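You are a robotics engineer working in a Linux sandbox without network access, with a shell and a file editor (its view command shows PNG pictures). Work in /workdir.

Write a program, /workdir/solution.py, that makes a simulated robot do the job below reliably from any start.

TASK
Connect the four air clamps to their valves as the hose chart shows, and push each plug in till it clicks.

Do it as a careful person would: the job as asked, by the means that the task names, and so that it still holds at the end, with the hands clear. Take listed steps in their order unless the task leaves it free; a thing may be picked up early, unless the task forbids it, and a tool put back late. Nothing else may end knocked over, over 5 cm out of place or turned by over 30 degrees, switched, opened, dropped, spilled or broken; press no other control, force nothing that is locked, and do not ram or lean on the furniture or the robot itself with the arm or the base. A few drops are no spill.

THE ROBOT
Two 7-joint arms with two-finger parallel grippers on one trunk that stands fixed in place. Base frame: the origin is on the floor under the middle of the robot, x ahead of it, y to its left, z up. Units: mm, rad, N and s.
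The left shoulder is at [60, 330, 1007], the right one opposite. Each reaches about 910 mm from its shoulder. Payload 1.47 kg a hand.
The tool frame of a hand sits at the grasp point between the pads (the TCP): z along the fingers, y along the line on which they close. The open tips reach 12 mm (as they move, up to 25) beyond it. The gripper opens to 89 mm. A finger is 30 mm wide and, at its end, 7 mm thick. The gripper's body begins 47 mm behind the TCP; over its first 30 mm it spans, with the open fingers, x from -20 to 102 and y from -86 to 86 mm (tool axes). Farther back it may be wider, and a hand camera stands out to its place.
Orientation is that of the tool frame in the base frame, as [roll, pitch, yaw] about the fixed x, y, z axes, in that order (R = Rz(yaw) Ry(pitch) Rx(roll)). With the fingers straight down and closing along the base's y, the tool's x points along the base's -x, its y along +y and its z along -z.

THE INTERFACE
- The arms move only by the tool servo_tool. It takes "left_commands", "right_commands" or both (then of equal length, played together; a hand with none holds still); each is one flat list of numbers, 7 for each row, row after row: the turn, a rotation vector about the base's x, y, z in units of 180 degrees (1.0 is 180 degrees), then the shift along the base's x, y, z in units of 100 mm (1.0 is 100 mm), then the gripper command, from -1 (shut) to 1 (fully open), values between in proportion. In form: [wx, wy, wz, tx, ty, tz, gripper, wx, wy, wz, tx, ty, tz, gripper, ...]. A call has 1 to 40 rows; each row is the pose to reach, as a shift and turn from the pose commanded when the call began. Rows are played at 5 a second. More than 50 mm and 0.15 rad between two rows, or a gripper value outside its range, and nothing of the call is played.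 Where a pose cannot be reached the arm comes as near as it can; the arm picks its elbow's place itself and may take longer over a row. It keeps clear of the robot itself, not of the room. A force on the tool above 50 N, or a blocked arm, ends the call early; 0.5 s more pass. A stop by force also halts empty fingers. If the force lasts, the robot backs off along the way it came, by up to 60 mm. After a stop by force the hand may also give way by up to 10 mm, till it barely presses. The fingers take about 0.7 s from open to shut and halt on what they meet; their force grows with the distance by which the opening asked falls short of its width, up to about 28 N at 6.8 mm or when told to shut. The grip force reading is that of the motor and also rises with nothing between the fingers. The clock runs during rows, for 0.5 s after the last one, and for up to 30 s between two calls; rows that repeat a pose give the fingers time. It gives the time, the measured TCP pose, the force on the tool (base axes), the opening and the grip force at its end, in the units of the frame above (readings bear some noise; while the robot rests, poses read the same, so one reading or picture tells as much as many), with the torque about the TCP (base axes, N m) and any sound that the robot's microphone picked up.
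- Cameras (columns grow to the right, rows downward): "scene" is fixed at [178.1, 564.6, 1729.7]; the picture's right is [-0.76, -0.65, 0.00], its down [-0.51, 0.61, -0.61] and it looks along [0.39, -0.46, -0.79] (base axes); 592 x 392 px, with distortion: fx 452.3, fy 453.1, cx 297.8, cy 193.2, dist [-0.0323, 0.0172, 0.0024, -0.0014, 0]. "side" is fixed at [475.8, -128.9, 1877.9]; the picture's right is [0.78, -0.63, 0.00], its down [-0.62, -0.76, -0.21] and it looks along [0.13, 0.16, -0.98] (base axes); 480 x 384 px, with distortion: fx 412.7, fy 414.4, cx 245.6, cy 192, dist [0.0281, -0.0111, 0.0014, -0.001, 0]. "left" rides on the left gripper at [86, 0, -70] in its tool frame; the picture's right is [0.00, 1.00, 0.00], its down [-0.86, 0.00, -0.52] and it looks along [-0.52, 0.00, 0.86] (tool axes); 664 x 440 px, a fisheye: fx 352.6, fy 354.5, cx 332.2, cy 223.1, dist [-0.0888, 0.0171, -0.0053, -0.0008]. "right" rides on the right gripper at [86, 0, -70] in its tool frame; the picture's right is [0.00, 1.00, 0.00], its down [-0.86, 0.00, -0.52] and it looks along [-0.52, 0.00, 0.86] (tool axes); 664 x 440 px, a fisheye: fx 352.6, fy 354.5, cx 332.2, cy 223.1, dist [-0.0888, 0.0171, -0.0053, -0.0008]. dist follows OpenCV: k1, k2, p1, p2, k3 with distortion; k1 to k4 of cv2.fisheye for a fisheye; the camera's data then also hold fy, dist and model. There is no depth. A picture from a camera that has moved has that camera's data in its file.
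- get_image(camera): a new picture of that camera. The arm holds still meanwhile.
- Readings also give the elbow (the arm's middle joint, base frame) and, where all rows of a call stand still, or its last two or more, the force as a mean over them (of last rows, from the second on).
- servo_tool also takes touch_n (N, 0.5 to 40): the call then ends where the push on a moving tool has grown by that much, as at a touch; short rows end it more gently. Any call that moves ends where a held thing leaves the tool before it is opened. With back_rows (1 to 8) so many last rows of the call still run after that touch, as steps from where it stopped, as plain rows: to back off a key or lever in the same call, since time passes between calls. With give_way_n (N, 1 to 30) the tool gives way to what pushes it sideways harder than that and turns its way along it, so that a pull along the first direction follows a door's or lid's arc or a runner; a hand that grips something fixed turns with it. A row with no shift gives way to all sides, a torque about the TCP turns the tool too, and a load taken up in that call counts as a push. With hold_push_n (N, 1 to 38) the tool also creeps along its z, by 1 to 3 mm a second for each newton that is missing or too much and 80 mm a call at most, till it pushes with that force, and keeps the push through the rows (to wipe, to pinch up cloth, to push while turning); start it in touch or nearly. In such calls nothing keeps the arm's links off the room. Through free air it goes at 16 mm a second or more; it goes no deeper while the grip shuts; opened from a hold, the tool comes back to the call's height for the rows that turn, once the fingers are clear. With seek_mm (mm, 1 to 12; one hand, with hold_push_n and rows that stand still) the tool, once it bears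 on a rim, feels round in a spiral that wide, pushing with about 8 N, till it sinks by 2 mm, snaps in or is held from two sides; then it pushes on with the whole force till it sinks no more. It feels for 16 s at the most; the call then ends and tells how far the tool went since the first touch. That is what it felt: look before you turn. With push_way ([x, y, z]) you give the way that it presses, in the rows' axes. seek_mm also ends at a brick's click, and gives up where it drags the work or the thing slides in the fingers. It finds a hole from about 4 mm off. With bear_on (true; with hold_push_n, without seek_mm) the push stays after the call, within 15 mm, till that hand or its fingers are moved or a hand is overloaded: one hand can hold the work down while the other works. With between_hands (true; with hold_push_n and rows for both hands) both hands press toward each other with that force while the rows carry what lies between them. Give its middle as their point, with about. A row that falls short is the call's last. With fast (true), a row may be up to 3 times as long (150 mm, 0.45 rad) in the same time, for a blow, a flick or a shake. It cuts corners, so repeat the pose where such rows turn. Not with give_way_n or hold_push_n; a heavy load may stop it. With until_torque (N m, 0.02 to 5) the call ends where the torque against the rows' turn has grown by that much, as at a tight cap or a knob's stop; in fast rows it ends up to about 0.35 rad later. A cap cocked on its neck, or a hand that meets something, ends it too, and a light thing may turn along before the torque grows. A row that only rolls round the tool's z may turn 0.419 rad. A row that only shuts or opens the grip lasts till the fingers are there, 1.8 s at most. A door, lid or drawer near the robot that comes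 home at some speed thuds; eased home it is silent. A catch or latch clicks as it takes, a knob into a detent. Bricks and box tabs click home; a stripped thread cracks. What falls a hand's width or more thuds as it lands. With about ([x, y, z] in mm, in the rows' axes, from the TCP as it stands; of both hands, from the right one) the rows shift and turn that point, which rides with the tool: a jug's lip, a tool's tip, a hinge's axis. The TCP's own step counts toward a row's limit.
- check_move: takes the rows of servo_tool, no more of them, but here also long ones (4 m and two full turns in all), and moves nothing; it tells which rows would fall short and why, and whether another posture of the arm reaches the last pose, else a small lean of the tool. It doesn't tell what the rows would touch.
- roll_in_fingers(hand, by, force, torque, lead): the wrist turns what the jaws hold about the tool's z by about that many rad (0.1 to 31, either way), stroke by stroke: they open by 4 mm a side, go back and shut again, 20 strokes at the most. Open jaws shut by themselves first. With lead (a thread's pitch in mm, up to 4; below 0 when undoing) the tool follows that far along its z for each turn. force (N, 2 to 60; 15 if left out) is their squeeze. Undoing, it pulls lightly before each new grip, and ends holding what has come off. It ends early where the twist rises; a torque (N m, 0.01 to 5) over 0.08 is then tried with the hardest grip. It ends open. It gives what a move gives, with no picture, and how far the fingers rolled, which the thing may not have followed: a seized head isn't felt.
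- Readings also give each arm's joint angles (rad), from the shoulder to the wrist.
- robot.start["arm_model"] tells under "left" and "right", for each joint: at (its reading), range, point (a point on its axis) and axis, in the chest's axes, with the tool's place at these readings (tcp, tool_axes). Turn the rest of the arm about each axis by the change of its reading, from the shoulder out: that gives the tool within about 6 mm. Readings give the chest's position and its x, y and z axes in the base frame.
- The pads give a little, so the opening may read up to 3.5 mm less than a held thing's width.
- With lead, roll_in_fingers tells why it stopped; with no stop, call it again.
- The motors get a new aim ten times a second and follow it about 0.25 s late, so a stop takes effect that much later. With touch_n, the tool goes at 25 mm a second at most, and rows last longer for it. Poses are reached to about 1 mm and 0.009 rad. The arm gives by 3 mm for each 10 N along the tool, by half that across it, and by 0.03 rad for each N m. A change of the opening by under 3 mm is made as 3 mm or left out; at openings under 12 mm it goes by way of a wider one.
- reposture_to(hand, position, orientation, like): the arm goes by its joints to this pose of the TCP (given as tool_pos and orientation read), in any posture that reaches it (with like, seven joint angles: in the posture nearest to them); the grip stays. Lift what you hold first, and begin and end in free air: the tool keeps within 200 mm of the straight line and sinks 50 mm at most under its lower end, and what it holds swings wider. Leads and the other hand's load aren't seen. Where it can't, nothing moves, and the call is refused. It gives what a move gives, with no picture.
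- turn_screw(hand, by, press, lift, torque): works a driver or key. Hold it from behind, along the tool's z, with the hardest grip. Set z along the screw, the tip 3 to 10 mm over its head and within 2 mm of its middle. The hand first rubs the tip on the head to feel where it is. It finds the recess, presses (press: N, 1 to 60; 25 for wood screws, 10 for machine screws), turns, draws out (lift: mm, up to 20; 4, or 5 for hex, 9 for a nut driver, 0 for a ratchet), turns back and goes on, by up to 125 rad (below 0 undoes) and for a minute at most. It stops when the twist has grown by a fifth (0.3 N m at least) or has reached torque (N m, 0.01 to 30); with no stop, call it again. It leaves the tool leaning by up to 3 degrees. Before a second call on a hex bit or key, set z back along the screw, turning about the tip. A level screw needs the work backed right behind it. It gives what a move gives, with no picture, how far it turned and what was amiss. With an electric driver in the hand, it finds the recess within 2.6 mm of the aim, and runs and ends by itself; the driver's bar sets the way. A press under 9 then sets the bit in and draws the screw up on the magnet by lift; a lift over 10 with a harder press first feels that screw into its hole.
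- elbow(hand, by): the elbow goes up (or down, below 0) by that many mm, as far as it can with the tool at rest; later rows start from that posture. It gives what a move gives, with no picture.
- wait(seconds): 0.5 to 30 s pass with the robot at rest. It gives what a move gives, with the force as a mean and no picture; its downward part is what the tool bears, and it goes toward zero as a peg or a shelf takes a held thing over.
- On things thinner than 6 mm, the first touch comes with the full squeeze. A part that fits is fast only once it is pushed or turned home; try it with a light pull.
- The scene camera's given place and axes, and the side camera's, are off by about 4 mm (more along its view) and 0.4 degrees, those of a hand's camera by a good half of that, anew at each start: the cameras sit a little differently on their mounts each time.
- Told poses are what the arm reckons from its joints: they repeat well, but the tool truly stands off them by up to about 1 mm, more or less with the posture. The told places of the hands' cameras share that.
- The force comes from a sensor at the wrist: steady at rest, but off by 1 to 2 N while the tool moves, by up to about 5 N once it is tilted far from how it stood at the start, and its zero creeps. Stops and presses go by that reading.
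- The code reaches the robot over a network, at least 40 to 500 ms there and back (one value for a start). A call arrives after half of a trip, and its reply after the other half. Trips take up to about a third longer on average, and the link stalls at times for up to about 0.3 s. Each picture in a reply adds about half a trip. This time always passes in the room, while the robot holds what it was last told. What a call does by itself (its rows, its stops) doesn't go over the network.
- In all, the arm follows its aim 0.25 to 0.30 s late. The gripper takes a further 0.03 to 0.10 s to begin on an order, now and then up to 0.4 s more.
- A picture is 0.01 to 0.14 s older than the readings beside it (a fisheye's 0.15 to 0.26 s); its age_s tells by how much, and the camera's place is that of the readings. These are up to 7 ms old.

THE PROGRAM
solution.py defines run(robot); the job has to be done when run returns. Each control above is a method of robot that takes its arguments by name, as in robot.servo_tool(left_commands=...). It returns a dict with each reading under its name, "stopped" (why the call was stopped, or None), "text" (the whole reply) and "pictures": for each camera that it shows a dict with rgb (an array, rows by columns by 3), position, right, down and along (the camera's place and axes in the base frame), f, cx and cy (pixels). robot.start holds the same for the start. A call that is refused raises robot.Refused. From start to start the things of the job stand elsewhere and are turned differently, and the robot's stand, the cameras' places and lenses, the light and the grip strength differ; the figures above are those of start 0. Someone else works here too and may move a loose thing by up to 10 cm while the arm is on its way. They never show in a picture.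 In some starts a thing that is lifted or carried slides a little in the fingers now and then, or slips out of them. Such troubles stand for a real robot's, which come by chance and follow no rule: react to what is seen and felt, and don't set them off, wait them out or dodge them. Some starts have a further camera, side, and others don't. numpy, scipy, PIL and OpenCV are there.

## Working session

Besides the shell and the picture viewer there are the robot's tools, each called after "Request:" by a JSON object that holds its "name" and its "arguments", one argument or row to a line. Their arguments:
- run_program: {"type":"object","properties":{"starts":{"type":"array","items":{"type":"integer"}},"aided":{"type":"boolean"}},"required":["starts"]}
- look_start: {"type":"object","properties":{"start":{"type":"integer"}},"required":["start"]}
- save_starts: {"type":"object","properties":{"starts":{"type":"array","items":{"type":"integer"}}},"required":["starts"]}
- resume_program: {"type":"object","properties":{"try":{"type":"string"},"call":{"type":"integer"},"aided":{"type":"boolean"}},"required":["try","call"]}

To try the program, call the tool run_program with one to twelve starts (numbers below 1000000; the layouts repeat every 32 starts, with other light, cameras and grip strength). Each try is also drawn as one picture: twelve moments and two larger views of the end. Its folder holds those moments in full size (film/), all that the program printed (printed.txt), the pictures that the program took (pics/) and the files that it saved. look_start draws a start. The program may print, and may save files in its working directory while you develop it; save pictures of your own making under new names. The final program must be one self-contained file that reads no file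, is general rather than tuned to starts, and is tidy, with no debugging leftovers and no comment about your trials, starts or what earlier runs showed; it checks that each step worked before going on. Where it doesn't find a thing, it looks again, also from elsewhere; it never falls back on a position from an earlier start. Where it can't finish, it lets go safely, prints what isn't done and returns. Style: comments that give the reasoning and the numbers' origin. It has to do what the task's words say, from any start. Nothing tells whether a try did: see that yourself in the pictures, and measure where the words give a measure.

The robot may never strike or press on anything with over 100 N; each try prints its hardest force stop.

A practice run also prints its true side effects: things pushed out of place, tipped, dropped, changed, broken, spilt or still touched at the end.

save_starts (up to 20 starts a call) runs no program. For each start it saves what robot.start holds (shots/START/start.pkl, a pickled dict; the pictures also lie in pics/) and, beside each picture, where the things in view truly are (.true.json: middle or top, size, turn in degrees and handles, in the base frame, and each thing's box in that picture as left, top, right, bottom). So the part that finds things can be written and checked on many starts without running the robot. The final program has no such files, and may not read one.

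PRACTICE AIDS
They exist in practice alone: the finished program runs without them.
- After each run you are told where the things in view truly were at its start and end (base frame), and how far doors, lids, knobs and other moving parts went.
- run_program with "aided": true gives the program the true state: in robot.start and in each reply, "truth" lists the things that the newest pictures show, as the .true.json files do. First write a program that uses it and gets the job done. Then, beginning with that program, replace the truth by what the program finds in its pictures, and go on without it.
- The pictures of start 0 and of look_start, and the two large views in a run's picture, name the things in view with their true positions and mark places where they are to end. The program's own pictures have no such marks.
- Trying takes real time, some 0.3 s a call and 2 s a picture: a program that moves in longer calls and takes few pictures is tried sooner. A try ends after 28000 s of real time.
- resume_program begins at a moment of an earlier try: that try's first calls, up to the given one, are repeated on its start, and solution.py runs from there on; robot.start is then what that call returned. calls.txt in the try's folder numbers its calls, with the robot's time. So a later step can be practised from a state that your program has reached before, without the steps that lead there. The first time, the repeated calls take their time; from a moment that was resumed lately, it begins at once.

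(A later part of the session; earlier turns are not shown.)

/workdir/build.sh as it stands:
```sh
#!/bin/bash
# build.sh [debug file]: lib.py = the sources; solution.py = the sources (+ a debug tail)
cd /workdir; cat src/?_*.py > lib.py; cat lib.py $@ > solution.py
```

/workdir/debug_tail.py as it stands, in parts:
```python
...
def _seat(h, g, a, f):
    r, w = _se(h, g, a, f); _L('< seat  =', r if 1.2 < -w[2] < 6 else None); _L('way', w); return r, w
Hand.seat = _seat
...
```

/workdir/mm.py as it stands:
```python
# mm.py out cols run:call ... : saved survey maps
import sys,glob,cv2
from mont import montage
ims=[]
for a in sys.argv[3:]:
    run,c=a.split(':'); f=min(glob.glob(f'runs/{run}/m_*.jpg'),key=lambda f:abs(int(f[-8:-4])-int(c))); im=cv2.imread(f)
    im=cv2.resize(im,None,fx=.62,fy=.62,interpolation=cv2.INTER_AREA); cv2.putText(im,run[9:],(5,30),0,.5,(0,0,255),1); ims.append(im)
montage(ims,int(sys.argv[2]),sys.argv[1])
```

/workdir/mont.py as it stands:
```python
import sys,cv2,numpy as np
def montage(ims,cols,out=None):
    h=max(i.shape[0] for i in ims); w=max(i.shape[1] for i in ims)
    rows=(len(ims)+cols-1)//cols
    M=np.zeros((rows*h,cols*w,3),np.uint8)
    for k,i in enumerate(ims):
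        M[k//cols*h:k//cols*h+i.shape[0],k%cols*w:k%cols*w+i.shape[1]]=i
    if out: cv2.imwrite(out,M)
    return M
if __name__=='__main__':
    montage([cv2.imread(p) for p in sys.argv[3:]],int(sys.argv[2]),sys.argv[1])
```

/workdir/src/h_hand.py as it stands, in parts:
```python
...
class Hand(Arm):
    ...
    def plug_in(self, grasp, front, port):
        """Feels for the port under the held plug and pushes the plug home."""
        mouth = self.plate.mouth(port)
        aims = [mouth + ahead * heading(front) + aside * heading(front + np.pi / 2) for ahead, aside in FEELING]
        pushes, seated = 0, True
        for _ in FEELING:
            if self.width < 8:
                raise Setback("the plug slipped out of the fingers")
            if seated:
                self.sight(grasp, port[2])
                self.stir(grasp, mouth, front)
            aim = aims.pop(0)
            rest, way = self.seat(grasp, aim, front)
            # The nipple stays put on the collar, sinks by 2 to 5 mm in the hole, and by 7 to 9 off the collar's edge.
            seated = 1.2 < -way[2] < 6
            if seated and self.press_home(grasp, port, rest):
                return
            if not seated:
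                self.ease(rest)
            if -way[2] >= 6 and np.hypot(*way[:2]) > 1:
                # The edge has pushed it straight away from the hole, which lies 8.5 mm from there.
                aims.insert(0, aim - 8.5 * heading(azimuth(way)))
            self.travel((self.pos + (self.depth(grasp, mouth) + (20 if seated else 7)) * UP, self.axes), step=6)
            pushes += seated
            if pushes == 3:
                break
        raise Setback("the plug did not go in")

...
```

```bash
cd /workdir && python3 lg.py 040_start166 | tail -50; ls runs/040_start166/m_*; python3 mm.py v/a.png 3 $(ls runs/040_start166/m_* | sed 's/.*m_0*\([0-9]*\).jpg/040_start166:\1/')
```

```text
 848 #8 B l u192 y(694,290,110|0.64) V1y@93- TOW
 885 #26 B l >V1y/40s-20f193 ?/-22 rg y(704,386,125|0.70) 
 967 #85 F l >C2y/86f193 rg y(694,311,111|0.67) 
1042 #142 B r t1 >V4b/35s-10f167 rg b(801,-184,83|0.75) 
1115 #199 F r t1 >C3b/86 rg b(671,-241,-136|0.81) 
1191 #254 B r c0.31 t1 >V4y/35f167 ?/11 rg !shut 0.0 mm t
1254 #303 B r >V4y/35s20f167 x x ?/5 rg y(676,-298,-123|0.67) 
1362 #388 F r >C3y/35 rg y(701,-328,-62|0.87)  CHK(16,0.6)
runs/040_start166/m_0008.jpg
runs/040_start166/m_0026.jpg
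runs/040_start166/m_0085.jpg
runs/040_start166/m_0142.jpg
runs/040_start166/m_0199.jpg
runs/040_start166/m_0254.jpg
runs/040_start166/m_0303.jpg
runs/040_start166/m_0388.jpg
```

View /workdir/v/a.png

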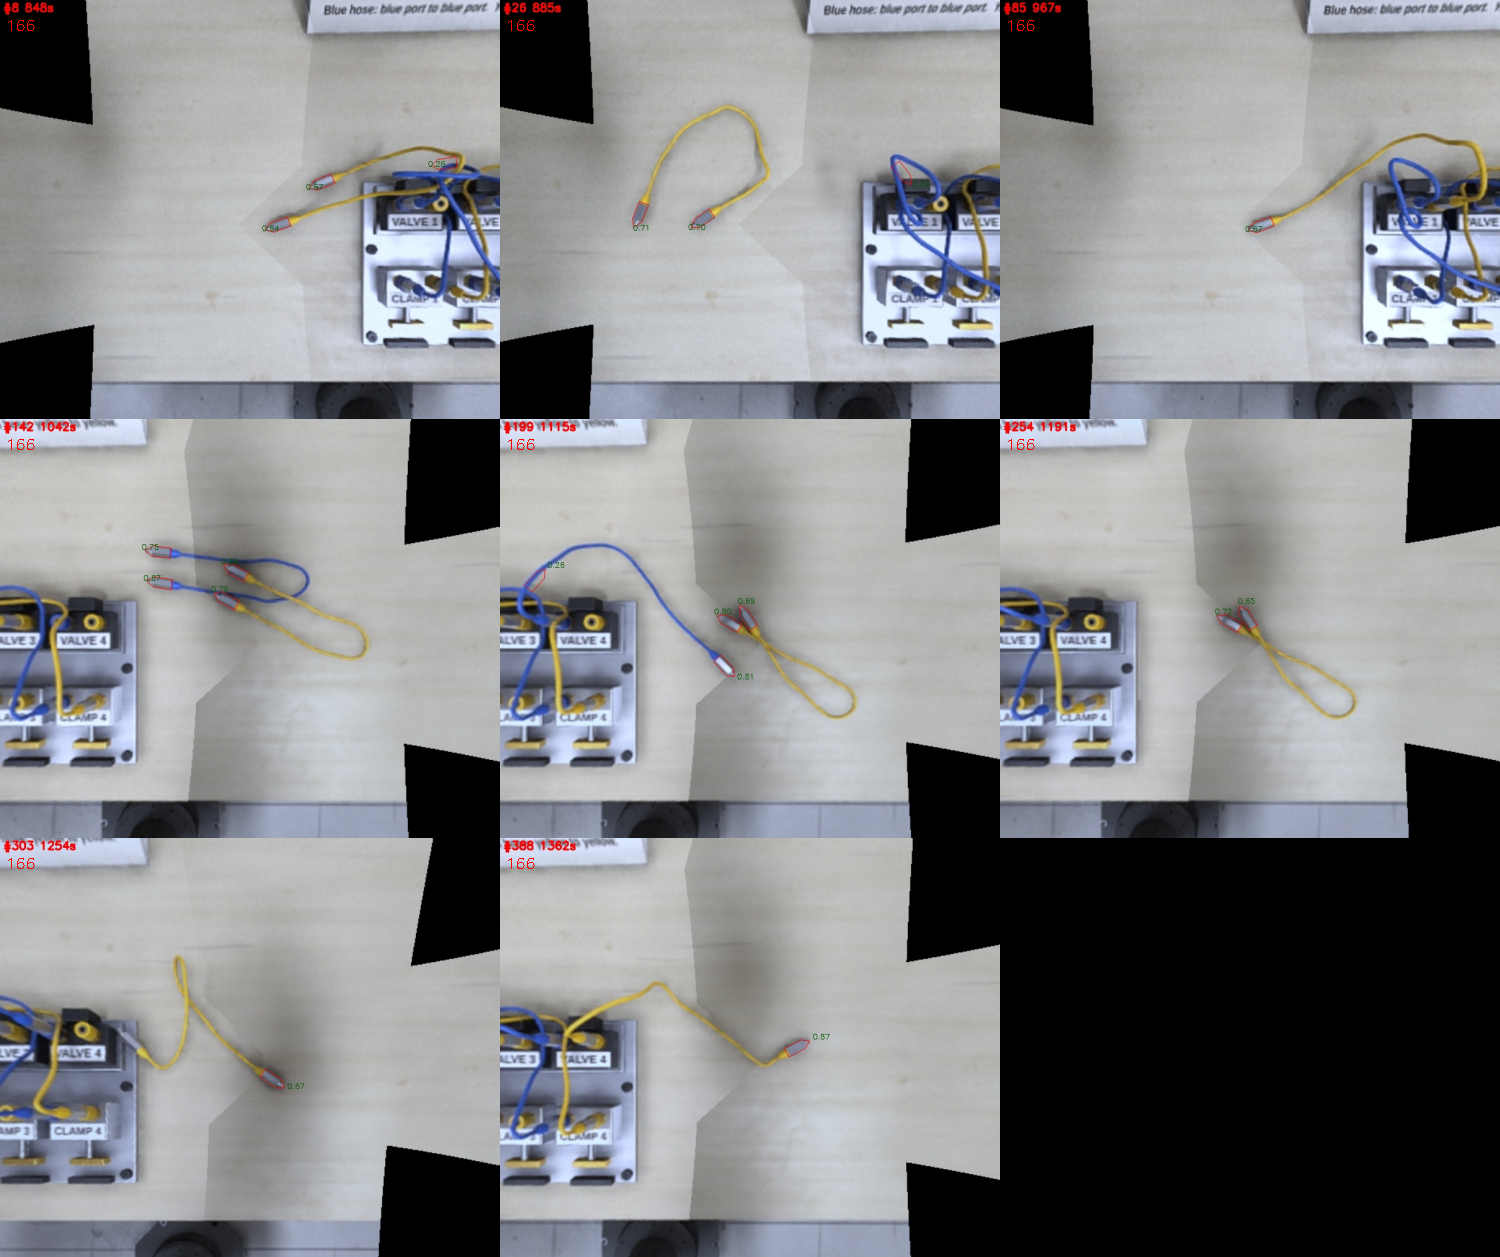

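```bash
cd /workdir && awk '/#254 > begin/,/#303 > begin/' runs/040_start166/log.txt | cut -c1-150; ls runs/040_start166/pics | sed -n 1,200p | tr '\n' ' '
```

```text
1190.6 #254 > begin r . ((V4y C3y))
1190.6 #254 plugs (y(708,-270,60|0.72) y(708,-287,33|0.65))
1190.6 #254 < hoses = ((y(708,-270,60|0.72) y(708,-287,33|0.65)))
1190.6 #254 clutter 0.31 u 345
1190.6 #254 > pick 
1192.9 #255     repos 0 [ 666.8 -280.7  945.9] F [-1.8 -1.4 -0.3] w 88.8 q [ 0.1  0.3 -0.3  1.9  1.3  1.  -2. ]   
1194.1 #256     servo 3 [ 667.5 -280.7  834. ] F [-1.8 -1.8 -0.7] w 88.8 q [ 0.   0.6 -0.2  1.9  1.5  1.  -2.3]   
1195.1 #258 plugs (y(709,-269,59|0.84) y(709,-287,33|0.75))
1196.2 #259     servo 2 [ 719.  -309.9  832.6] F [-1.6 -1.6 -0.5] w 88.8 q [-0.   0.7 -0.2  1.6  1.4  1.  -2.2]   
1197.3 #261 plugs (y(708,-269,61|0.90) y(708,-287,34|0.73))
1197.3 #261 < inspect  = y(708,-269,60|0.72)t1
1199.0 #262     servo 2 [ 718.8 -309.7  833.1] F [-1.9 -1.6 -0.4] w 19.6 q [-0.   0.7 -0.2  1.7  1.4  1.  -2.2]   
1200.3 #263     servo 4 [ 708.9 -268.7  778.4] F [-2.  -1.7 -0.5] w 19.6 q [ 0.   0.8 -0.2  1.7  1.5  1.  -2.3]   
1201.7 #264     servo 4 [ 710.2 -267.7  772.2] F [-2.  -0.3  6.1] w 19.6 q [ 0.   0.8 -0.2  1.7  1.5  1.  -2.3]   
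1202.9 #265     servo 2 [ 711.4 -267.5  772. ] F [ 0.4 -0.7  4.6] w 13.3 q [ 0.   0.8 -0.2  1.7  1.5  1.  -2.3]   
1202.9 #265 < pick  = G[y(708,-269,60|0.72)t1 35]
1202.9 #265 errand V4y front 167 slant 35 skew 0
1211.6 #266     servo 40 [ 676.3 -133.5  916.7] F [ 0.1  0.1 -0.8] w 13.3 q [ 0.6  0.4 -0.2  1.9 -0.6  0.4 -2. ]   
1213.1 #267     servo 4 [ 689.7 -104.9  848.1] F [ 0.3  0.3 -0.4] w 13.3 q [ 0.6  0.6 -0.3  1.8 -0.7  0.3 -1.9]   
1214.2 #269 < sight = -1.4/-23.4
1220.2 #270     servo 27 [ 690.6 -103.8  826.1] F [ 0.   0.  -0.6] w 13.3 q [ 0.6  0.6 -0.3  1.8 -0.7  0.3 -1.9]   
1221.0 #271     servo 1 [ 690.  -105.5  828.5] F [ 0.5 -0.1 -0.6] w 13.3 q [ 0.6  0.6 -0.3  1.8 -0.7  0.3 -1.9]   
1222.2 #272     servo 3 [ 691.5 -105.2  827.5] F [-0.1 -0.2 -0.5] w 13.3 q [ 0.6  0.6 -0.3  1.8 -0.7  0.3 -1.9]   
1223.0 #273     servo 1 [ 691.7 -105.2  825.6] F [ 0.2 -0.1 -0.4] w 13.3 q [ 0.6  0.6 -0.3  1.8 -0.7  0.3 -1.9]   
1223.7 #274     servo 1 [ 691.3 -105.1  824.3] F [-0.2  0.   0.7] w 11.5 q [ 0.6  0.6 -0.3  1.8 -0.7  0.3 -1.9]   
1224.5 #275     servo 1 [ 691.3 -104.9  823.6] F [-0.5 -0.3  2.4] w 11.5 q [ 0.6  0.6 -0.3  1.8 -0.7  0.3 -1.9]   
1225.5 #276     servo 2 [ 691.3 -105.   823.1] F [ 0.  -0.5  4.4] w 11.5 q [ 0.6  0.6 -0.3  1.8 -0.7  0.3 -1.8]   
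1226.4 #277     servo 2 [ 691.3 -104.6  822.4] F [0.3 0.  7.6] w 11.5 q [ 0.6  0.6 -0.3  1.8 -0.7  0.3 -1.8]   
1227.4 #278     servo 2 [ 691.4 -104.4  822.3] F [-1.2 -0.5 10.1] w 11.1 q [ 0.6  0.6 -0.3  1.8 -0.7  0.3 -1.8]   
1228.4 #279     servo 2 [ 691.4 -104.4  822.1] F [-0.8 -0.6 13.2] w 11.1 q [ 0.6  0.6 -0.3  1.8 -0.7  0.3 -1.8]   
1228.4 #279 < seat  = [-0.1 -0.2 -0.5]
1228.4 #279 way [ 0.1  0.5 -1.5]
1229.3 #280     servo 2 [ 691.7 -103.9  821.7] F [-0.6 -0.4 16.8] w 11.1 q [ 0.6  0.6 -0.3  1.8 -0.7  0.3 -1.8]   
1230.3 #281     servo 2 [ 691.9 -103.8  821.3] F [-0.1 -0.9 18.6] w 11.1 q [ 0.6  0.6 -0.3  1.8 -0.7  0.3 -1.8]   
1231.3 #282     servo 2 [ 692.  -104.   821.1] F [ 1.  -0.4 20.9] w 11.1 q [ 0.6  0.6 -0.3  1.8 -0.7  0.3 -1.8]   
1232.2 #283     servo 2 [ 691.9 -103.9  820. ] F [ 2.2  0.  21.6] w 11.1 q [ 0.6  0.6 -0.3  1.8 -0.7  0.3 -1.8]   
1233.2 #284     servo 2 [ 691.6 -104.   816.4] F [ 3.   0.8 20.8] w 11.1 q [ 0.6  0.6 -0.3  1.8 -0.7  0.3 -1.8]   
1234.2 #285     servo 2 [ 691.3 -103.9  814.3] F [ 2.3  0.3 21.7] w 11.1 q [ 0.6  0.7 -0.3  1.8 -0.7  0.3 -1.8]   
1235.2 #286     servo 2 [ 691.3 -103.8  812.8] F [ 2.   0.5 22.9] w 11.1 q [ 0.6  0.7 -0.3  1.8 -0.7  0.3 -1.9]   
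1237.3 #287     servo 8 [ 691.7 -103.9  813.6] F [4.6 1.7 2.9] w 11.1 q [ 0.6  0.7 -0.3  1.8 -0.7  0.3 -1.9]   
1238.3 #288     servo 2 [ 691.7 -104.1  814.1] F [3.4 2.2 0.6] w 11.1 q [ 0.6  0.7 -0.3  1.8 -0.7  0.3 -1.9]   
1239.3 #290 < sight = ?/10.7
1239.3 #290 > regrip 
1240.6 #291     servo 2 [ 690.2 -105.3  812.7] F [1.7 0.5 1.2] w 19.2 q [ 0.6  0.7 -0.3  1.8 -0.7  0.3 -1.9]   
1242.0 #292     servo 4 [ 694.9 -105.9  825.6] F [ 0.4  0.1 -0.2] w 19.2 q [ 0.6  0.6 -0.3  1.8 -0.7  0.3 -1.9]   
1243.1 #293     servo 2 [ 694.9 -105.9  825.6] F [ 0.2  0.  -0.4] w 0.0 q [ 0.6  0.6 -0.3  1.8 -0.7  0.3 -1.9]   
1243.1 #293 ! regrip the fingers shut to 0.0 mm, which is not the plug alone
1243.1 #293 ! press_home the fingers shut to 0.0 mm, which is not the plug alone
1243.1 #293 ! bring the fingers shut to 0.0 mm, which is not the plug alone
1243.1 #293 ! begin the fingers shut to 0.0 mm, which is not the plug alone
1243.1 #293 PRINT trying again: the fingers shut to 0.0 mm, which is not the plug alone
1244.3 #294     servo 2 [ 694.9 -105.9  825.7] F [0.2 0.3 0. ] w 20.0 q [ 0.6  0.6 -0.3  1.8 -0.7  0.3 -1.9]   
1245.8 #295     servo 4 [ 695.1 -106.1  952.2] F [ 0.5  0.2 -0.2] w 20.0 q [ 0.5  0.4 -0.1  1.7 -0.6  0.6 -2.1]   
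1247.7 #296     repos 0 [ 636.7 -367.3  962.4] F [0.3 0.1 0. ] w 20.0 q [ 0.3  0.2 -0.4  1.8  0.3  0.9 -1.9]   
1248.5 #297     servo 1 [ 637.  -365.9  962.1] F [ 0.2 -0.1  0.2] w 20.0 q [ 0.3  0.2 -0.4  1.8  0.3  0.9 -1.9]   
1250.1 #298     servo 2 [ 637.  -365.9  962.1] F [ 0.2 -0.1  0.2] w 88.8 q [ 0.3  0.2 -0.4  1.8  0.3  0.9 -1.9]   
1253.1 #301     servo 6 [ 642.7 -298.5  933.6] F [-1.3 -1.2  0.2] w 88.8 q [-0.   0.4 -0.2  1.7  1.   1.3 -2.4]   
1254.1 #303 > begin r . ((V4y C3y))
1039_right.json 1039_right.png 1061_right.json 1061_right.png 1064_right.json 1064_right.png 1070_right.json 1070_right.png 1073_right.json 1073_right.png 1081_right.json 1081_right.png 1115_right.json 1115_right.png 1119_right.json 1119_right.png 1123_right.json 1123_right.png 672_left.json 672_left.png 675_left.json 675_left.png 691_left.json 691_left.png 694_left.json 694_left.png 700_left.json 700_left.png 703_left.json 703_left.png 711_left.json 711_left.png 751_left.json 751_left.png 754_left.json 754_left.png 758_left.json 758_left.png 762_left.json 762_left.png 769_left.json 769_left.png 810_right.json 810_right.png 813_right.json 813_right.png 817_right.json 817_right.png 820_right.json 820_right.png 828_right.json 828_right.png 868_right.json 868_right.png 871_right.json 871_right.png 875_right.json 875_right.png 878_right.json 878_right.png 886_right.json 886_right.png 924_right.json 924_right.png 927_right.json 927_right.png 931_right.json 931_right.png 935_right.json 935_right.png 943_right.json 943_right.png 964_right.json 964_right.png 974_right.json 974_right.png 977_right.json 977_right.png 985_right.json 985_right.png 988_right.json 988_right.png 996_right.json 996_right.png 
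```

```bash
cd /workdir && cat > t38.py <<'E'
import glob,re,numpy as np
ok=[];bad=[]
for f in sorted(glob.glob('runs/03[0-9]_*/log.txt')+glob.glob('runs/04*/log.txt')):
    w=None;sg=None
    for l in open(f):
        m=re.search(r'way \[ *(\S+) +(\S+) +(\S+?) *\]',l)
        if m: w=[float(x) for x in m.groups()]
        if 'sight =' in l: sg=l.split('= ')[1].strip()
        if 'press_home' in l and w:
            (ok if 'True' in l else bad).append((-w[2],np.hypot(*w[:2]),f[5:18],l.split()[1],sg,l.split('press_home')[1].strip()[:30]))
print(np.histogram([o[0] for o in ok],np.arange(1.2,6.1,.3)))
for b in sorted(bad): print(b)
E
python3 t38.py; ./build.sh debug_tail.py
```

```text
(array([  0,   0,   7,   4,   8,  30, 118, 115,  62,  22,  21,   1,   1,
         0,   0,   0]), array([1.2, 1.5, 1.8, 2.1, 2.4, 2.7, 3. , 3.3, 3.6, 3.9, 4.2, 4.5, 4.8,
       5.1, 5.4, 5.7, 6. ]))
(1.5, np.float64(0.5099019513592785), '040_start166/', '#293', '?/10.7', 'the fingers shut to 0.0 mm, wh')
(1.8, np.float64(0.1), '036_start134/', '#378', '-6.5/9.2', '= False')
(2.0, np.float64(1.3152946437965907), '036_start134/', '#296', '-7.0/0.8', '= False')
(3.4, np.float64(0.0), '036_start1007', '#845', '?/12.2', '= False')
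```

```bash
cd /workdir && sed -i 's/seated = 1.2 < -way\[2\] < 6/seated = 1.6 < -way[2] < 6/' src/h_hand.py && sed -i 's/r if 1.2 < -w\[2\]/r if 1.6 < -w[2]/' debug_tail.py && ./build.sh debug_tail.py && grep -n "1.6 <" solution.py
```

```text
1394:            seated = 1.6 < -way[2] < 6
1744:    r, w = _se(h, g, a, f); _L('< seat  =', r if 1.6 < -w[2] < 6 else None); _L('way', w); return r, w
```

Request:
{"name": "run_program", "arguments": {
  "starts": [198,203,216,199,207,208,219,192,194,197,209,222]
}}

```text
start 198: the program ran to its end; ended at 2878 s after 1702 calls; force stops 1, the hardest at 50 N; side effects: none; picture: runs/041_start198/film.png
truly, at the start (base frame, mm): blue hose middle [580.0, 416.0, 743.0]; blue hose plug middle [607.0, 312.0, 746.0], turned 94.0 degrees; blue hose plug middle [569.0, 309.0, 746.0], turned 94.0 degrees; yellow hose middle [614.0, -338.0, 744.0]; yellow hose plug middle [598.0, -235.0, 746.0], turned -166.0 degrees; yellow hose plug middle [562.0, -242.0, 746.0], turned 175.0 degrees; blue hose middle [674.0, -369.0, 745.0]; blue hose plug middle [688.0, -261.0, 746.0], turned -46.0 degrees; blue hose plug middle [666.0, -268.0, 746.0], turned -88.0 degrees; yellow hose middle [698.0, 351.0, 743.0]; yellow hose plug middle [694.0, 244.0, 746.0], turned 77.0 degrees; yellow hose plug middle [657.0, 252.0, 746.0], turned 77.0 degrees; blue hose middle [865.0, 275.0, 743.0]; blue hose plug middle [850.0, 169.0, 746.0], turned 141.0 degrees; blue hose plug middle [814.0, 180.0, 746.0], turned 145.0 degrees; yellow hose middle [713.0, -357.0, 744.0]
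truly, at the end (base frame, mm): blue hose middle [699.0, 95.0, 811.0]; blue hose plug middle [625.0, 168.0, 806.0], turned -167.0 degrees; blue hose plug middle [712.0, 8.0, 806.0], turned 155.0 degrees; yellow hose middle [681.0, -30.0, 814.0]; yellow hose plug middle [625.0, -108.0, 806.0], turned -22.0 degrees; yellow hose plug middle [712.0, 52.0, 806.0], turned -35.0 degrees; blue hose middle [700.0, -8.0, 814.0]; blue hose plug middle [712.0, 88.0, 806.0], turned -154.0 degrees; blue hose plug middle [624.0, -73.0, 807.0], turned 149.0 degrees; yellow hose middle [712.0, 46.0, 832.0]; yellow hose plug middle [626.0, 132.0, 806.0], turned 169.0 degrees; yellow hose plug middle [712.0, -28.0, 806.0], turned 124.0 degrees; blue hose middle [680.0, 162.0, 808.0]; blue hose plug middle [712.0, 168.0, 806.0], turned -175.0 degrees; blue hose plug middle [625.0, 88.0, 807.0], turned -85.0 degrees; yellow hose middle [713.0, -357.0, 744.0]
trying again: the right arm fell short of a pose (stopped in row 18 (right hand): the force on the tool passed its limit at 50 N (the readings are from after the stop); the commanded pose is now the measured one)
trying again: a hose's second plug is not in sight
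trying again: a hose's second plug is not in sight
trying again: a hose's second plug is not in sight
trying again: a hose's second plug is not in sight
trying again: a hose's second plug is not in sight
trying again: a hose's second plug is not in sight
trying again: a hose's second plug is not in sight
trying again: a hose's second plug is not in sight
trying again: a hose's second plug is not in sight
trying again: a hose's second plug is not in sight
trying again: a hose's second plug is not in sight
not done, no plug in: clamp 2 yellow, clamp 3 blue, clamp 3 yellow, valve 4 blue, valve 4 yellow
end t=2878 real=4339 calls=1702

start 203: the program ran to its end; ended at 1791 s after 1155 calls; force stops 1, the hardest at 50 N; side effects: none; picture: runs/041_start203/film.png
truly, at the start (base frame, mm): blue hose middle [642.0, 199.0, 743.0]; blue hose plug middle [621.0, 94.0, 746.0], turned 69.0 degrees; blue hose plug middle [586.0, 108.0, 746.0], turned 68.0 degrees; yellow hose middle [608.0, -489.0, 744.0]; yellow hose plug middle [626.0, -387.0, 746.0], turned -56.0 degrees; yellow hose plug middle [589.0, -379.0, 746.0], turned 50.0 degrees; blue hose middle [660.0, -509.0, 745.0]; blue hose plug middle [701.0, -406.0, 746.0], turned 141.0 degrees; blue hose plug middle [662.0, -406.0, 746.0], turned -9.0 degrees; yellow hose middle [777.0, 88.0, 743.0]; yellow hose plug middle [822.0, -4.0, 746.0], turned 110.0 degrees; yellow hose plug middle [785.0, -15.0, 746.0], turned 32.0 degrees; blue hose middle [769.0, 279.0, 743.0]; blue hose plug middle [761.0, 172.0, 746.0], turned 91.0 degrees; blue hose plug middle [724.0, 181.0, 746.0], turned 75.0 degrees; yellow hose middle [747.0, -438.0, 744.0]
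truly, at the end (base frame, mm): blue hose middle [678.0, -72.0, 817.0]; blue hose plug middle [624.0, 18.0, 806.0], turned -174.0 degrees; blue hose plug middle [712.0, -142.0, 806.0], turned 129.0 degrees; yellow hose middle [700.0, -186.0, 817.0]; yellow hose plug middle [624.0, -259.0, 807.0], turned -21.0 degrees; yellow hose plug middle [712.0, -98.0, 806.0], turned 42.0 degrees; blue hose middle [704.0, -165.0, 818.0]; blue hose plug middle [712.0, -62.0, 806.0], turned -131.0 degrees; blue hose plug middle [624.0, -222.0, 806.0], turned 138.0 degrees; yellow hose middle [693.0, -95.0, 820.0]; yellow hose plug middle [625.0, -18.0, 806.0], turned -170.0 degrees; yellow hose plug middle [712.0, -179.0, 806.0], turned 155.0 degrees; blue hose middle [690.0, -37.0, 895.0]; blue hose plug middle [712.0, 18.0, 806.0], turned -165.0 degrees; blue hose plug middle [625.0, -62.0, 806.0], turned 125.0 degrees; yellow hose middle [715.0, -209.0, 834.0]
trying again: a hose's second plug is not in sight
end t=1790 real=2347 calls=1155

start 216: the program ran to its end; ended at 1401 s after 930 calls; force stops 0; side effects: none; picture: runs/041_start216/film.png
truly, at the start (base frame, mm): blue hose middle [558.0, 364.0, 743.0]; blue hose plug middle [592.0, 262.0, 746.0], turned 98.0 degrees; blue hose plug middle [554.0, 257.0, 746.0], turned 98.0 degrees; yellow hose middle [625.0, -300.0, 744.0]; yellow hose plug middle [611.0, -195.0, 746.0], turned -167.0 degrees; yellow hose plug middle [579.0, -203.0, 746.0], turned -180.0 degrees; blue hose middle [683.0, -343.0, 744.0]; blue hose plug middle [696.0, -230.0, 746.0], turned 88.0 degrees; blue hose plug middle [668.0, -248.0, 746.0], turned -97.0 degrees; yellow hose middle [653.0, 349.0, 743.0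]; yellow hose plug middle [680.0, 245.0, 746.0], turned 94.0 degrees; yellow hose plug middle [642.0, 243.0, 746.0], turned 94.0 degrees; blue hose middle [741.0, 363.0, 743.0]; blue hose plug middle [772.0, 260.0, 746.0], turned 97.0 degrees; blue hose plug middle [734.0, 256.0, 746.0], turned 96.0 degrees; yellow hose middle [742.0, -351.0, 743.0]
truly, at the end (base frame, mm): blue hose middle [558.0, 364.0, 743.0]; blue hose plug middle [592.0, 262.0, 746.0], turned 98.0 degrees; blue hose plug middle [554.0, 257.0, 746.0], turned 98.0 degrees; yellow hose middle [693.0, -33.0, 838.0]; yellow hose plug middle [625.0, -108.0, 806.0], turned -49.0 degrees; yellow hose plug middle [712.0, 52.0, 806.0], turned -34.0 degrees; blue hose middle [591.0, -364.0, 743.0]; blue hose plug middle [692.0, -310.0, 747.0], turned -157.0 degrees; blue hose plug middle [659.0, -308.0, 746.0], turned 57.0 degrees; yellow hose middle [656.0, 350.0, 743.0]; yellow hose plug middle [693.0, 247.0, 746.0], turned 80.0 degrees; yellow hose plug middle [642.0, 243.0, 746.0], turned 71.0 degrees; blue hose middle [741.0, 363.0, 743.0]; blue hose plug middle [772.0, 260.0, 746.0], turned 97.0 degrees; blue hose plug middle [734.0, 256.0, 746.0], turned 96.0 degrees; yellow hose middle [742.0, -351.0, 743.0]
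trying again: the fingers shut to 0.0 mm, which is not the plug alone
trying again: the fingers shut to 0.0 mm, which is not the plug alone
trying again: the fingers shut to 0.0 mm, which is not the plug alone
trying again: the fingers shut to 0.0 mm, which is not the plug alone
trying again: the fingers shut to 0.0 mm, which is not the plug alone
trying again: the fingers shut to 0.0 mm, which is not the plug alone
trying again: the fingers shut to 0.0 mm, which is not the plug alone
trying again: the fingers shut to 0.0 mm, which is not the plug alone
trying again: the fingers shut to 0.0 mm, which is not the plug alone
trying again: the fingers shut to 0.0 mm, which is not the plug alone
trying again: the fingers shut to 0.0 mm, which is not the plug alone
trying again: the fingers shut to 0.0 mm, which is not the plug alone
trying again: the fingers shut to 0.0 mm, which is not the plug alone
trying again: the fingers shut to 0.0 mm, which is not the plug alone
trying again: the fingers shut to 0.0 mm, which is not the plug alone
trying again: the fingers shut to 0.0 mm, which is not the plug alone
trying again: the fingers shut to 0.0 mm, which is not the plug alone
trying again: the fingers shut to 0.0 mm, which is not the plug alone
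trying again: the fingers shut to 0.0 mm, which is not the plug alone
trying again: the fingers shut to 0.0 mm, which is not the plug alone
trying again: the fingers shut to 0.0 mm, which is not the plug alone
trying again: the fingers shut to 0.0 mm, which is not the plug alone
trying again: the fingers shut to 0.0 mm, which is not the plug alone
trying again: the fingers shut to 0.0 mm, which is not the plug alone
trying again: the fingers shut to 0.0 mm, which is not the plug alone
not done, no plug in: clamp 1 blue, clamp 1 yellow, clamp 2 blue, clamp 2 yellow, clamp 3 blue, clamp 3 yellow, valve 1 blue, valve 1 yellow, valve 3 blue, valve 3 yellow, valve 4 blue, valve 4 yellow
end t=1401 real=1333 calls=930

start 199: the program ran to its end; ended at 2493 s after 1461 calls; force stops 0; side effects: none; picture: runs/041_start199/film.png
truly, at the start (base frame, mm): blue hose middle [527.0, 230.0, 743.0]; blue hose plug middle [567.0, 130.0, 746.0], turned 102.0 degrees; blue hose plug middle [529.0, 123.0, 746.0], turned 101.0 degrees; yellow hose middle [605.0, -478.0, 745.0]; yellow hose plug middle [566.0, -377.0, 746.0], turned 30.0 degrees; yellow hose plug middle [551.0, -392.0, 746.0], turned 45.0 degrees; blue hose middle [646.0, -488.0, 743.0]; blue hose plug middle [675.0, -387.0, 746.0], turned 77.0 degrees; blue hose plug middle [646.0, -380.0, 746.0], turned 91.0 degrees; yellow hose middle [710.0, 254.0, 743.0]; yellow hose plug middle [704.0, 147.0, 746.0], turned 76.0 degrees; yellow hose plug middle [667.0, 156.0, 746.0], turned 76.0 degrees; blue hose middle [773.0, 209.0, 743.0]; blue hose plug middle [782.0, 102.0, 746.0], turned 84.0 degrees; blue hose plug middle [744.0, 106.0, 746.0], turned 84.0 degrees; yellow hose middle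 [705.0, -495.0, 743.0]
truly, at the end (base frame, mm): blue hose middle [690.0, -53.0, 813.0]; blue hose plug middle [625.0, 18.0, 806.0], turned -153.0 degrees; blue hose plug middle [712.0, -142.0, 806.0], turned 161.0 degrees; yellow hose middle [651.0, -49.0, 821.0]; yellow hose plug middle [590.0, 96.0, 746.0], turned 23.0 degrees; yellow hose plug middle [713.0, -178.0, 809.0], turned -144.0 degrees; blue hose middle [712.0, -140.0, 819.0]; blue hose plug middle [627.0, -221.0, 807.0], turned 6.0 degrees; blue hose plug middle [712.0, -62.0, 806.0], turned 27.0 degrees; yellow hose middle [666.0, 72.0, 771.0]; yellow hose plug middle [689.0, 242.0, 748.0], turned 161.0 degrees; yellow hose plug middle [625.0, -19.0, 807.0], turned 152.0 degrees; blue hose middle [776.0, 208.0, 743.0]; blue hose plug middle [782.0, 102.0, 746.0], turned 96.0 degrees; blue hose plug middle [762.0, 102.0, 746.0], turned 97.0 degrees; yellow hose middle [690.0, -184.0, 825.0]
trying again: the fingers shut to 0.0 mm, which is not the plug alone
trying again: the left arm fell short of a pose (None)
trying again: no hose was found within reach and with room to lay it out
trying again: no hose was found within reach and with room to lay it out
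trying again: no hose was found within reach and with room to lay it out
trying again: no hose was found within reach and with room to lay it out
trying again: no hose was found within reach and with room to lay it out
trying again: no hose was found within reach and with room to lay it out
trying again: no hose was found within reach and with room to lay it out
trying again: no hose was found within reach and with room to lay it out
trying again: no hose was found within reach and with room to lay it out
trying again: no hose was found within reach and with room to lay it out
trying again: no hose was found within reach and with room to lay it out
trying again: no hose was found within reach and with room to lay it out
trying again: no hose was found within reach and with room to lay it out
trying again: no hose was found within reach and with room to lay it out
trying again: no hose was found within reach and with room to lay it out
trying again: no hose was found within reach and with room to lay it out
trying again: no hose was found within reach and with room to lay it out
trying again: no hose was found within reach and with room to lay it out
trying again: no hose was found within reach and with room to lay it out
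not done, no plug in: clamp 2 blue, clamp 2 yellow, clamp 3 yellow, valve 1 blue, valve 1 yellow, valve 4 yellow
end t=2493 real=3072 calls=1461

start 207: the program ran to its end; ended at 2341 s after 1360 calls; force stops 0; side effects: none; picture: runs/041_start207/film.png
truly, at the start (base frame, mm): blue hose middle [577.0, 333.0, 743.0]; blue hose plug middle [564.0, 226.0, 746.0], turned 73.0 degrees; blue hose plug middle [528.0, 237.0, 746.0], turned 73.0 degrees; yellow hose middle [609.0, -375.0, 743.0]; yellow hose plug middle [598.0, -275.0, 746.0], turned 24.0 degrees; yellow hose plug middle [564.0, -272.0, 746.0], turned 35.0 degrees; blue hose middle [657.0, -367.0, 743.0]; blue hose plug middle [690.0, -260.0, 746.0], turned 125.0 degrees; blue hose plug middle [653.0, -265.0, 746.0], turned -164.0 degrees; yellow hose middle [695.0, 330.0, 743.0]; yellow hose plug middle [690.0, 223.0, 746.0], turned 77.0 degrees; yellow hose plug middle [652.0, 232.0, 746.0], turned 77.0 degrees; blue hose middle [830.0, 220.0, 743.0]; blue hose plug middle [823.0, 113.0, 746.0], turned 61.0 degrees; blue hose plug middle [786.0, 122.0, 746.0], turned 63.0 degrees; yellow hose middle [807.0, -273.0, 746.0]
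truly, at the end (base frame, mm): blue hose middle [675.0, 35.0, 820.0]; blue hose plug middle [625.0, 118.0, 806.0], turned -174.0 degrees; blue hose plug middle [712.0, -42.0, 806.0], turned 154.0 degrees; yellow hose middle [698.0, -87.0, 874.0]; yellow hose plug middle [712.0, -158.0, 806.0], turned 166.0 degrees; yellow hose plug middle [625.0, -78.0, 806.0], turned 46.0 degrees; blue hose middle [671.0, -41.0, 805.0]; blue hose plug middle [624.0, -123.0, 807.0], turned 3.0 degrees; blue hose plug middle [712.0, 38.0, 806.0], turned 17.0 degrees; yellow hose middle [689.0, 14.0, 820.0]; yellow hose plug middle [625.0, 82.0, 806.0], turned -148.0 degrees; yellow hose plug middle [712.0, -78.0, 806.0], turned 152.0 degrees; blue hose middle [700.0, 47.0, 879.0]; blue hose plug middle [712.0, 118.0, 806.0], turned 162.0 degrees; blue hose plug middle [625.0, 37.0, 806.0], turned 124.0 degrees; yellow hose middle [703.0, -95.0, 810.0]
end t=2340 real=3031 calls=1360

start 208: the program ran to its end; ended at 1993 s after 1308 calls; force stops 0; side effects: none; picture: runs/041_start208/film.png
truly, at the start (base frame, mm): blue hose middle [551.0, 325.0, 743.0]; blue hose plug middle [579.0, 221.0, 746.0], turned 95.0 degrees; blue hose plug middle [542.0, 218.0, 746.0], turned 95.0 degrees; yellow hose middle [554.0, -375.0, 743.0]; yellow hose plug middle [562.0, -268.0, 746.0], turned 96.0 degrees; yellow hose plug middle [524.0, -273.0, 746.0], turned 96.0 degrees; blue hose middle [657.0, -372.0, 743.0]; blue hose plug middle [702.0, -275.0, 746.0], turned 75.0 degrees; blue hose plug middle [665.0, -266.0, 746.0], turned 75.0 degrees; yellow hose middle [664.0, 305.0, 743.0]; yellow hose plug middle [664.0, 198.0, 746.0], turned 79.0 degrees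; yellow hose plug middle [627.0, 205.0, 746.0], turned 79.0 degrees; blue hose middle [814.0, 202.0, 743.0]; blue hose plug middle [814.0, 93.0, 746.0], turned 86.0 degrees; blue hose plug middle [781.0, 112.0, 746.0], turned 39.0 degrees; yellow hose middle [791.0, -225.0, 743.0]
truly, at the end (base frame, mm): blue hose middle [692.0, 39.0, 815.0]; blue hose plug middle [625.0, 118.0, 806.0], turned -168.0 degrees; blue hose plug middle [712.0, -42.0, 806.0], turned 122.0 degrees; yellow hose middle [697.0, -87.0, 816.0]; yellow hose plug middle [625.0, -159.0, 807.0], turned -9.0 degrees; yellow hose plug middle [712.0, 2.0, 806.0], turned 26.0 degrees; blue hose middle [697.0, -61.0, 819.0]; blue hose plug middle [624.0, -122.0, 807.0], turned -11.0 degrees; blue hose plug middle [712.0, 38.0, 806.0], turned 43.0 degrees; yellow hose middle [686.0, -1.0, 808.0]; yellow hose plug middle [624.0, 82.0, 807.0], turned -170.0 degrees; yellow hose plug middle [712.0, -78.0, 806.0], turned 124.0 degrees; blue hose middle [710.0, 35.0, 847.0]; blue hose plug middle [625.0, 38.0, 806.0], turned 3.0 degrees; blue hose plug middle [712.0, 118.0, 806.0], turned 25.0 degrees; yellow hose middle [708.0, -111.0, 824.0]
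trying again: a hose's second plug is not in sight
trying again: the plug is no longer there
end t=1993 real=2599 calls=1308

start 219: the program ran to its end; ended at 1762 s after 1271 calls; force stops 0; side effects: none; picture: runs/041_start219/film.png
truly, at the start (base frame, mm): blue hose middle [581.0, 346.0, 743.0]; blue hose plug middle [598.0, 240.0, 746.0], turned 89.0 degrees; blue hose plug middle [560.0, 241.0, 746.0], turned 88.0 degrees; yellow hose middle [603.0, -368.0, 743.0]; yellow hose plug middle [617.0, -261.0, 746.0], turned 92.0 degrees; yellow hose plug middle [580.0, -263.0, 746.0], turned 92.0 degrees; blue hose middle [843.0, -227.0, 743.0]; blue hose plug middle [836.0, -120.0, 746.0], turned 111.0 degrees; blue hose plug middle [799.0, -129.0, 746.0], turned 91.0 degrees; yellow hose middle [680.0, 319.0, 743.0]; yellow hose plug middle [690.0, 213.0, 746.0], turned 84.0 degrees; yellow hose plug middle [652.0, 216.0, 746.0], turned 85.0 degrees; blue hose middle [761.0, 374.0, 743.0]; blue hose plug middle [779.0, 268.0, 746.0], turned 89.0 degrees; blue hose plug middle [741.0, 269.0, 746.0], turned 89.0 degrees; yellow hose middle [731.0, -356.0, 743.0]
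truly, at the end (base frame, mm): blue hose middle [696.0, 45.0, 812.0]; blue hose plug middle [625.0, 117.0, 806.0], turned -147.0 degrees; blue hose plug middle [712.0, -42.0, 806.0], turned 127.0 degrees; yellow hose middle [708.0, -78.0, 847.0]; yellow hose plug middle [712.0, -158.0, 806.0], turned 39.0 degrees; yellow hose plug middle [625.0, -78.0, 806.0], turned 110.0 degrees; blue hose middle [647.0, -54.0, 816.0]; blue hose plug middle [712.0, 38.0, 806.0], turned 146.0 degrees; blue hose plug middle [624.0, -123.0, 807.0], turned 36.0 degrees; yellow hose middle [682.0, -1.0, 809.0]; yellow hose plug middle [624.0, 82.0, 806.0], turned -175.0 degrees; yellow hose plug middle [712.0, -78.0, 806.0], turned 127.0 degrees; blue hose middle [695.0, 54.0, 888.0]; blue hose plug middle [712.0, 118.0, 806.0], turned -164.0 degrees; blue hose plug middle [625.0, 38.0, 806.0], turned 97.0 degrees; yellow hose middle [702.0, -85.0, 811.0]
trying again: the right arm fell short of a pose (None)
trying again: the right arm fell short of a pose (stopped in row 14 (right hand): the held thing left the tool; the commanded pose is now the measured one)
end t=1762 real=2459 calls=1271

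start 192: the program ran to its end; ended at 1601 s after 1118 calls; force stops 0; side effects: none; picture: runs/041_start192/film.png
truly, at the start (base frame, mm): blue hose middle [618.0, 442.0, 743.0]; blue hose plug middle [582.0, 342.0, 746.0], turned 105.0 degrees; blue hose plug middle [548.0, 360.0, 746.0], turned 52.0 degrees; yellow hose middle [549.0, -259.0, 743.0]; yellow hose plug middle [571.0, -154.0, 746.0], turned 88.0 degrees; yellow hose plug middle [533.0, -153.0, 746.0], turned 88.0 degrees; blue hose middle [664.0, -245.0, 743.0]; blue hose plug middle [660.0, -138.0, 746.0], turned 102.0 degrees; blue hose plug middle [623.0, -146.0, 746.0], turned 102.0 degrees; yellow hose middle [721.0, 461.0, 744.0]; yellow hose plug middle [724.0, 357.0, 746.0], turned -84.0 degrees; yellow hose plug middle [683.0, 364.0, 746.0], turned -109.0 degrees; blue hose middle [836.0, 311.0, 743.0]; blue hose plug middle [817.0, 205.0, 746.0], turned 3.0 degrees; blue hose plug middle [781.0, 219.0, 746.0], turned 41.0 degrees; yellow hose middle [833.0, -189.0, 743.0]
truly, at the end (base frame, mm): blue hose middle [706.0, 151.0, 816.0]; blue hose plug middle [625.0, 218.0, 806.0], turned -132.0 degrees; blue hose plug middle [712.0, 58.0, 806.0], turned 159.0 degrees; yellow hose middle [674.0, 27.0, 818.0]; yellow hose plug middle [625.0, -58.0, 806.0], turned 7.0 degrees; yellow hose plug middle [712.0, 102.0, 806.0], turned 26.0 degrees; blue hose middle [706.0, 40.0, 812.0]; blue hose plug middle [625.0, -22.0, 806.0], turned -17.0 degrees; blue hose plug middle [712.0, 138.0, 806.0], turned 49.0 degrees; yellow hose middle [705.0, 120.0, 818.0]; yellow hose plug middle [712.0, 22.0, 806.0], turned -28.0 degrees; yellow hose plug middle [625.0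, 182.0, 806.0], turned 33.0 degrees; blue hose middle [677.0, 161.0, 815.0]; blue hose plug middle [712.0, 218.0, 806.0], turned 163.0 degrees; blue hose plug middle [625.0, 138.0, 806.0], turned 154.0 degrees; yellow hose middle [714.0, -18.0, 810.0]
trying again: a hose's second plug is not in sight
end t=1601 real=2397 calls=1118

start 194: the program ran to its end; ended at 1907 s after 1147 calls; force stops 0; side effects: none; picture: runs/041_start194/film.png
truly, at the start (base frame, mm): blue hose middle [591.0, 296.0, 743.0]; blue hose plug middle [580.0, 192.0, 746.0], turned -107.0 degrees; blue hose plug middle [557.0, 194.0, 746.0], turned 36.0 degrees; yellow hose middle [593.0, -431.0, 743.0]; yellow hose plug middle [595.0, -324.0, 746.0], turned 88.0 degrees; yellow hose plug middle [560.0, -329.0, 746.0], turned 84.0 degrees; blue hose middle [641.0, -443.0, 744.0]; blue hose plug middle [692.0, -353.0, 746.0], turned 161.0 degrees; blue hose plug middle [661.0, -334.0, 746.0], turned 163.0 degrees; yellow hose middle [625.0, 258.0, 744.0]; yellow hose plug middle [672.0, 161.0, 746.0], turned 170.0 degrees; yellow hose plug middle [634.0, 153.0, 746.0], turned -170.0 degrees; blue hose middle [781.0, 166.0, 744.0]; blue hose plug middle [834.0, 77.0, 746.0], turned 88.0 degrees; blue hose plug middle [799.0, 61.0, 746.0], turned 141.0 degrees; yellow hose middle [740.0, -390.0, 743.0]
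truly, at the end (base frame, mm): blue hose middle [681.0, -12.0, 816.0]; blue hose plug middle [624.0, 68.0, 806.0], turned -163.0 degrees; blue hose plug middle [712.0, -92.0, 806.0], turned 154.0 degrees; yellow hose middle [669.0, -125.0, 809.0]; yellow hose plug middle [625.0, -209.0, 806.0], turned 25.0 degrees; yellow hose plug middle [712.0, -48.0, 806.0], turned 26.0 degrees; blue hose middle [705.0, -112.0, 816.0]; blue hose plug middle [624.0, -172.0, 806.0], turned -17.0 degrees; blue hose plug middle [712.0, -12.0, 806.0], turned 49.0 degrees; yellow hose middle [686.0, -44.0, 822.0]; yellow hose plug middle [624.0, 32.0, 806.0], turned -176.0 degrees; yellow hose plug middle [712.0, -128.0, 806.0], turned 127.0 degrees; blue hose middle [685.0, 73.0, 820.0]; blue hose plug middle [712.0, 68.0, 806.0], turned -150.0 degrees; blue hose plug middle [625.0, -12.0, 806.0], turned 126.0 degrees; yellow hose middle [708.0, -139.0, 850.0]
end t=1906 real=2543 calls=1147

start 197: the program ran to its end; ended at 1512 s after 1039 calls; force stops 0; side effects: none; picture: runs/041_start197/film.png
truly, at the start (base frame, mm): blue hose middle [610.0, 324.0, 743.0]; blue hose plug middle [617.0, 217.0, 746.0], turned 84.0 degrees; blue hose plug middle [580.0, 222.0, 746.0], turned 83.0 degrees; yellow hose middle [518.0, -333.0, 743.0]; yellow hose plug middle [558.0, -234.0, 746.0], turned 78.0 degrees; yellow hose plug middle [521.0, -226.0, 746.0], turned 78.0 degrees; blue hose middle [657.0, -397.0, 743.0]; blue hose plug middle [682.0, -294.0, 746.0], turned 87.0 degrees; blue hose plug middle [644.0, -291.0, 746.0], turned 86.0 degrees; yellow hose middle [755.0, 219.0, 743.0]; yellow hose plug middle [825.0, 138.0, 746.0], turned 101.0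 degrees; yellow hose plug middle [792.0, 119.0, 746.0], turned 82.0 degrees; blue hose middle [717.0, 321.0, 744.0]; blue hose plug middle [756.0, 222.0, 746.0], turned -78.0 degrees; blue hose plug middle [723.0, 214.0, 746.0], turned -80.0 degrees; yellow hose middle [770.0, -346.0, 743.0]
truly, at the end (base frame, mm): blue hose middle [699.0, 48.0, 812.0]; blue hose plug middle [624.0, 117.0, 806.0], turned -161.0 degrees; blue hose plug middle [712.0, -42.0, 806.0], turned 127.0 degrees; yellow hose middle [696.0, -87.0, 815.0]; yellow hose plug middle [624.0, -158.0, 806.0], turned -10.0 degrees; yellow hose plug middle [712.0, 2.0, 806.0], turned 28.0 degrees; blue hose middle [707.0, -57.0, 814.0]; blue hose plug middle [625.0, -122.0, 806.0], turned -5.0 degrees; blue hose plug middle [712.0, 38.0, 806.0], turned 26.0 degrees; yellow hose middle [659.0, 90.0, 827.0]; yellow hose plug middle [712.0, 82.0, 806.0], turned -137.0 degrees; yellow hose plug middle [624.0, 2.0, 806.0], turned 155.0 degrees; blue hose middle [709.0, 49.0, 841.0]; blue hose plug middle [625.0, 38.0, 806.0], turned -86.0 degrees; blue hose plug middle [712.0, 118.0, 806.0], turned 24.0 degrees; yellow hose middle [707.0, -80.0, 850.0]
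trying again: a hose's second plug is not in sight
trying again: the plug is no longer there
end t=1512 real=2088 calls=1039

start 209: the program ran to its end; ended at 1797 s after 1306 calls; force stops 0; side effects: none; picture: runs/041_start209/film.png
truly, at the start (base frame, mm): blue hose middle [603.0, 318.0, 743.0]; blue hose plug middle [621.0, 212.0, 746.0], turned 90.0 degrees; blue hose plug middle [583.0, 213.0, 746.0], turned 89.0 degrees; yellow hose middle [566.0, -352.0, 743.0]; yellow hose plug middle [585.0, -247.0, 746.0], turned 89.0 degrees; yellow hose plug middle [547.0, -246.0, 746.0], turned 89.0 degrees; blue hose middle [671.0, -404.0, 743.0]; blue hose plug middle [698.0, -300.0, 746.0], turned 86.0 degrees; blue hose plug middle [660.0, -297.0, 746.0], turned 86.0 degrees; yellow hose middle [664.0, 335.0, 743.0]; yellow hose plug middle [699.0, 234.0, 746.0], turned 98.0 degrees; yellow hose plug middle [661.0, 228.0, 746.0], turned 99.0 degrees; blue hose middle [840.0, 259.0, 744.0]; blue hose plug middle [841.0, 150.0, 746.0], turned 36.0 degrees; blue hose plug middle [805.0, 159.0, 746.0], turned 48.0 degrees; yellow hose middle [828.0, -278.0, 743.0]
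truly, at the end (base frame, mm): blue hose middle [684.0, 36.0, 817.0]; blue hose plug middle [625.0, 118.0, 806.0], turned -168.0 degrees; blue hose plug middle [712.0, -42.0, 806.0], turned 126.0 degrees; yellow hose middle [699.0, -86.0, 812.0]; yellow hose plug middle [625.0, -159.0, 806.0], turned -9.0 degrees; yellow hose plug middle [712.0, 2.0, 806.0], turned 86.0 degrees; blue hose middle [704.0, -60.0, 814.0]; blue hose plug middle [625.0, -123.0, 806.0], turned -31.0 degrees; blue hose plug middle [712.0, 38.0, 806.0], turned 34.0 degrees; yellow hose middle [682.0, -2.0, 810.0]; yellow hose plug middle [624.0, 82.0, 806.0], turned 170.0 degrees; yellow hose plug middle [712.0, -78.0, 806.0], turned 154.0 degrees; blue hose middle [695.0, 38.0, 843.0]; blue hose plug middle [712.0, 118.0, 806.0], turned -155.0 degrees; blue hose plug middle [625.0, 38.0, 806.0], turned 126.0 degrees; yellow hose middle [652.0, -173.0, 842.0]
trying again: the fingers shut to 0.0 mm, which is not the plug alone
end t=1797 real=2437 calls=1306

start 222: the program ran to its end; ended at 2056 s after 1290 calls; force stops 1, the hardest at 50 N; side effects: none; picture: runs/041_start222/film.png
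truly, at the start (base frame, mm): blue hose middle [629.0, 264.0, 744.0]; blue hose plug middle [589.0, 167.0, 746.0], turned 145.0 degrees; blue hose plug middle [575.0, 173.0, 746.0], turned 140.0 degrees; yellow hose middle [622.0, -401.0, 743.0]; yellow hose plug middle [626.0, -294.0, 746.0], turned 49.0 degrees; yellow hose plug middle [588.0, -299.0, 746.0], turned 98.0 degrees; blue hose middle [684.0, -413.0, 744.0]; blue hose plug middle [700.0, -308.0, 746.0], turned -42.0 degrees; blue hose plug middle [662.0, -308.0, 746.0], turned 31.0 degrees; yellow hose middle [675.0, 300.0, 743.0]; yellow hose plug middle [698.0, 193.0, 746.0], turned 68.0 degrees; yellow hose plug middle [666.0, 198.0, 746.0], turned 77.0 degrees; blue hose middle [747.0, 297.0, 743.0]; blue hose plug middle [770.0, 192.0, 746.0], turned 92.0 degrees; blue hose plug middle [732.0, 191.0, 746.0], turned 92.0 degrees; yellow hose middle [737.0, -396.0, 744.0]
truly, at the end (base frame, mm): blue hose middle [696.0, -1.0, 881.0]; blue hose plug middle [625.0, -12.0, 806.0], turned -86.0 degrees; blue hose plug middle [712.0, 68.0, 806.0], turned 164.0 degrees; yellow hose middle [692.0, -138.0, 819.0]; yellow hose plug middle [624.0, -209.0, 806.0], turned -17.0 degrees; yellow hose plug middle [712.0, -48.0, 806.0], turned 43.0 degrees; blue hose middle [668.0, -92.0, 805.0]; blue hose plug middle [624.0, -173.0, 806.0], turned -3.0 degrees; blue hose plug middle [712.0, -12.0, 806.0], turned 31.0 degrees; yellow hose middle [680.0, -51.0, 811.0]; yellow hose plug middle [624.0, 32.0, 806.0], turned 175.0 degrees; yellow hose plug middle [712.0, -129.0, 806.0], turned 154.0 degrees; blue hose middle [711.0, 5.0, 817.0]; blue hose plug middle [624.0, 68.0, 806.0], turned -157.0 degrees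; blue hose plug middle [712.0, -92.0, 806.0], turned 128.0 degrees; yellow hose middle [712.0, -166.0, 877.0]
trying again: a hose's second plug is not in sight
end t=2056 real=2663 calls=1290
```

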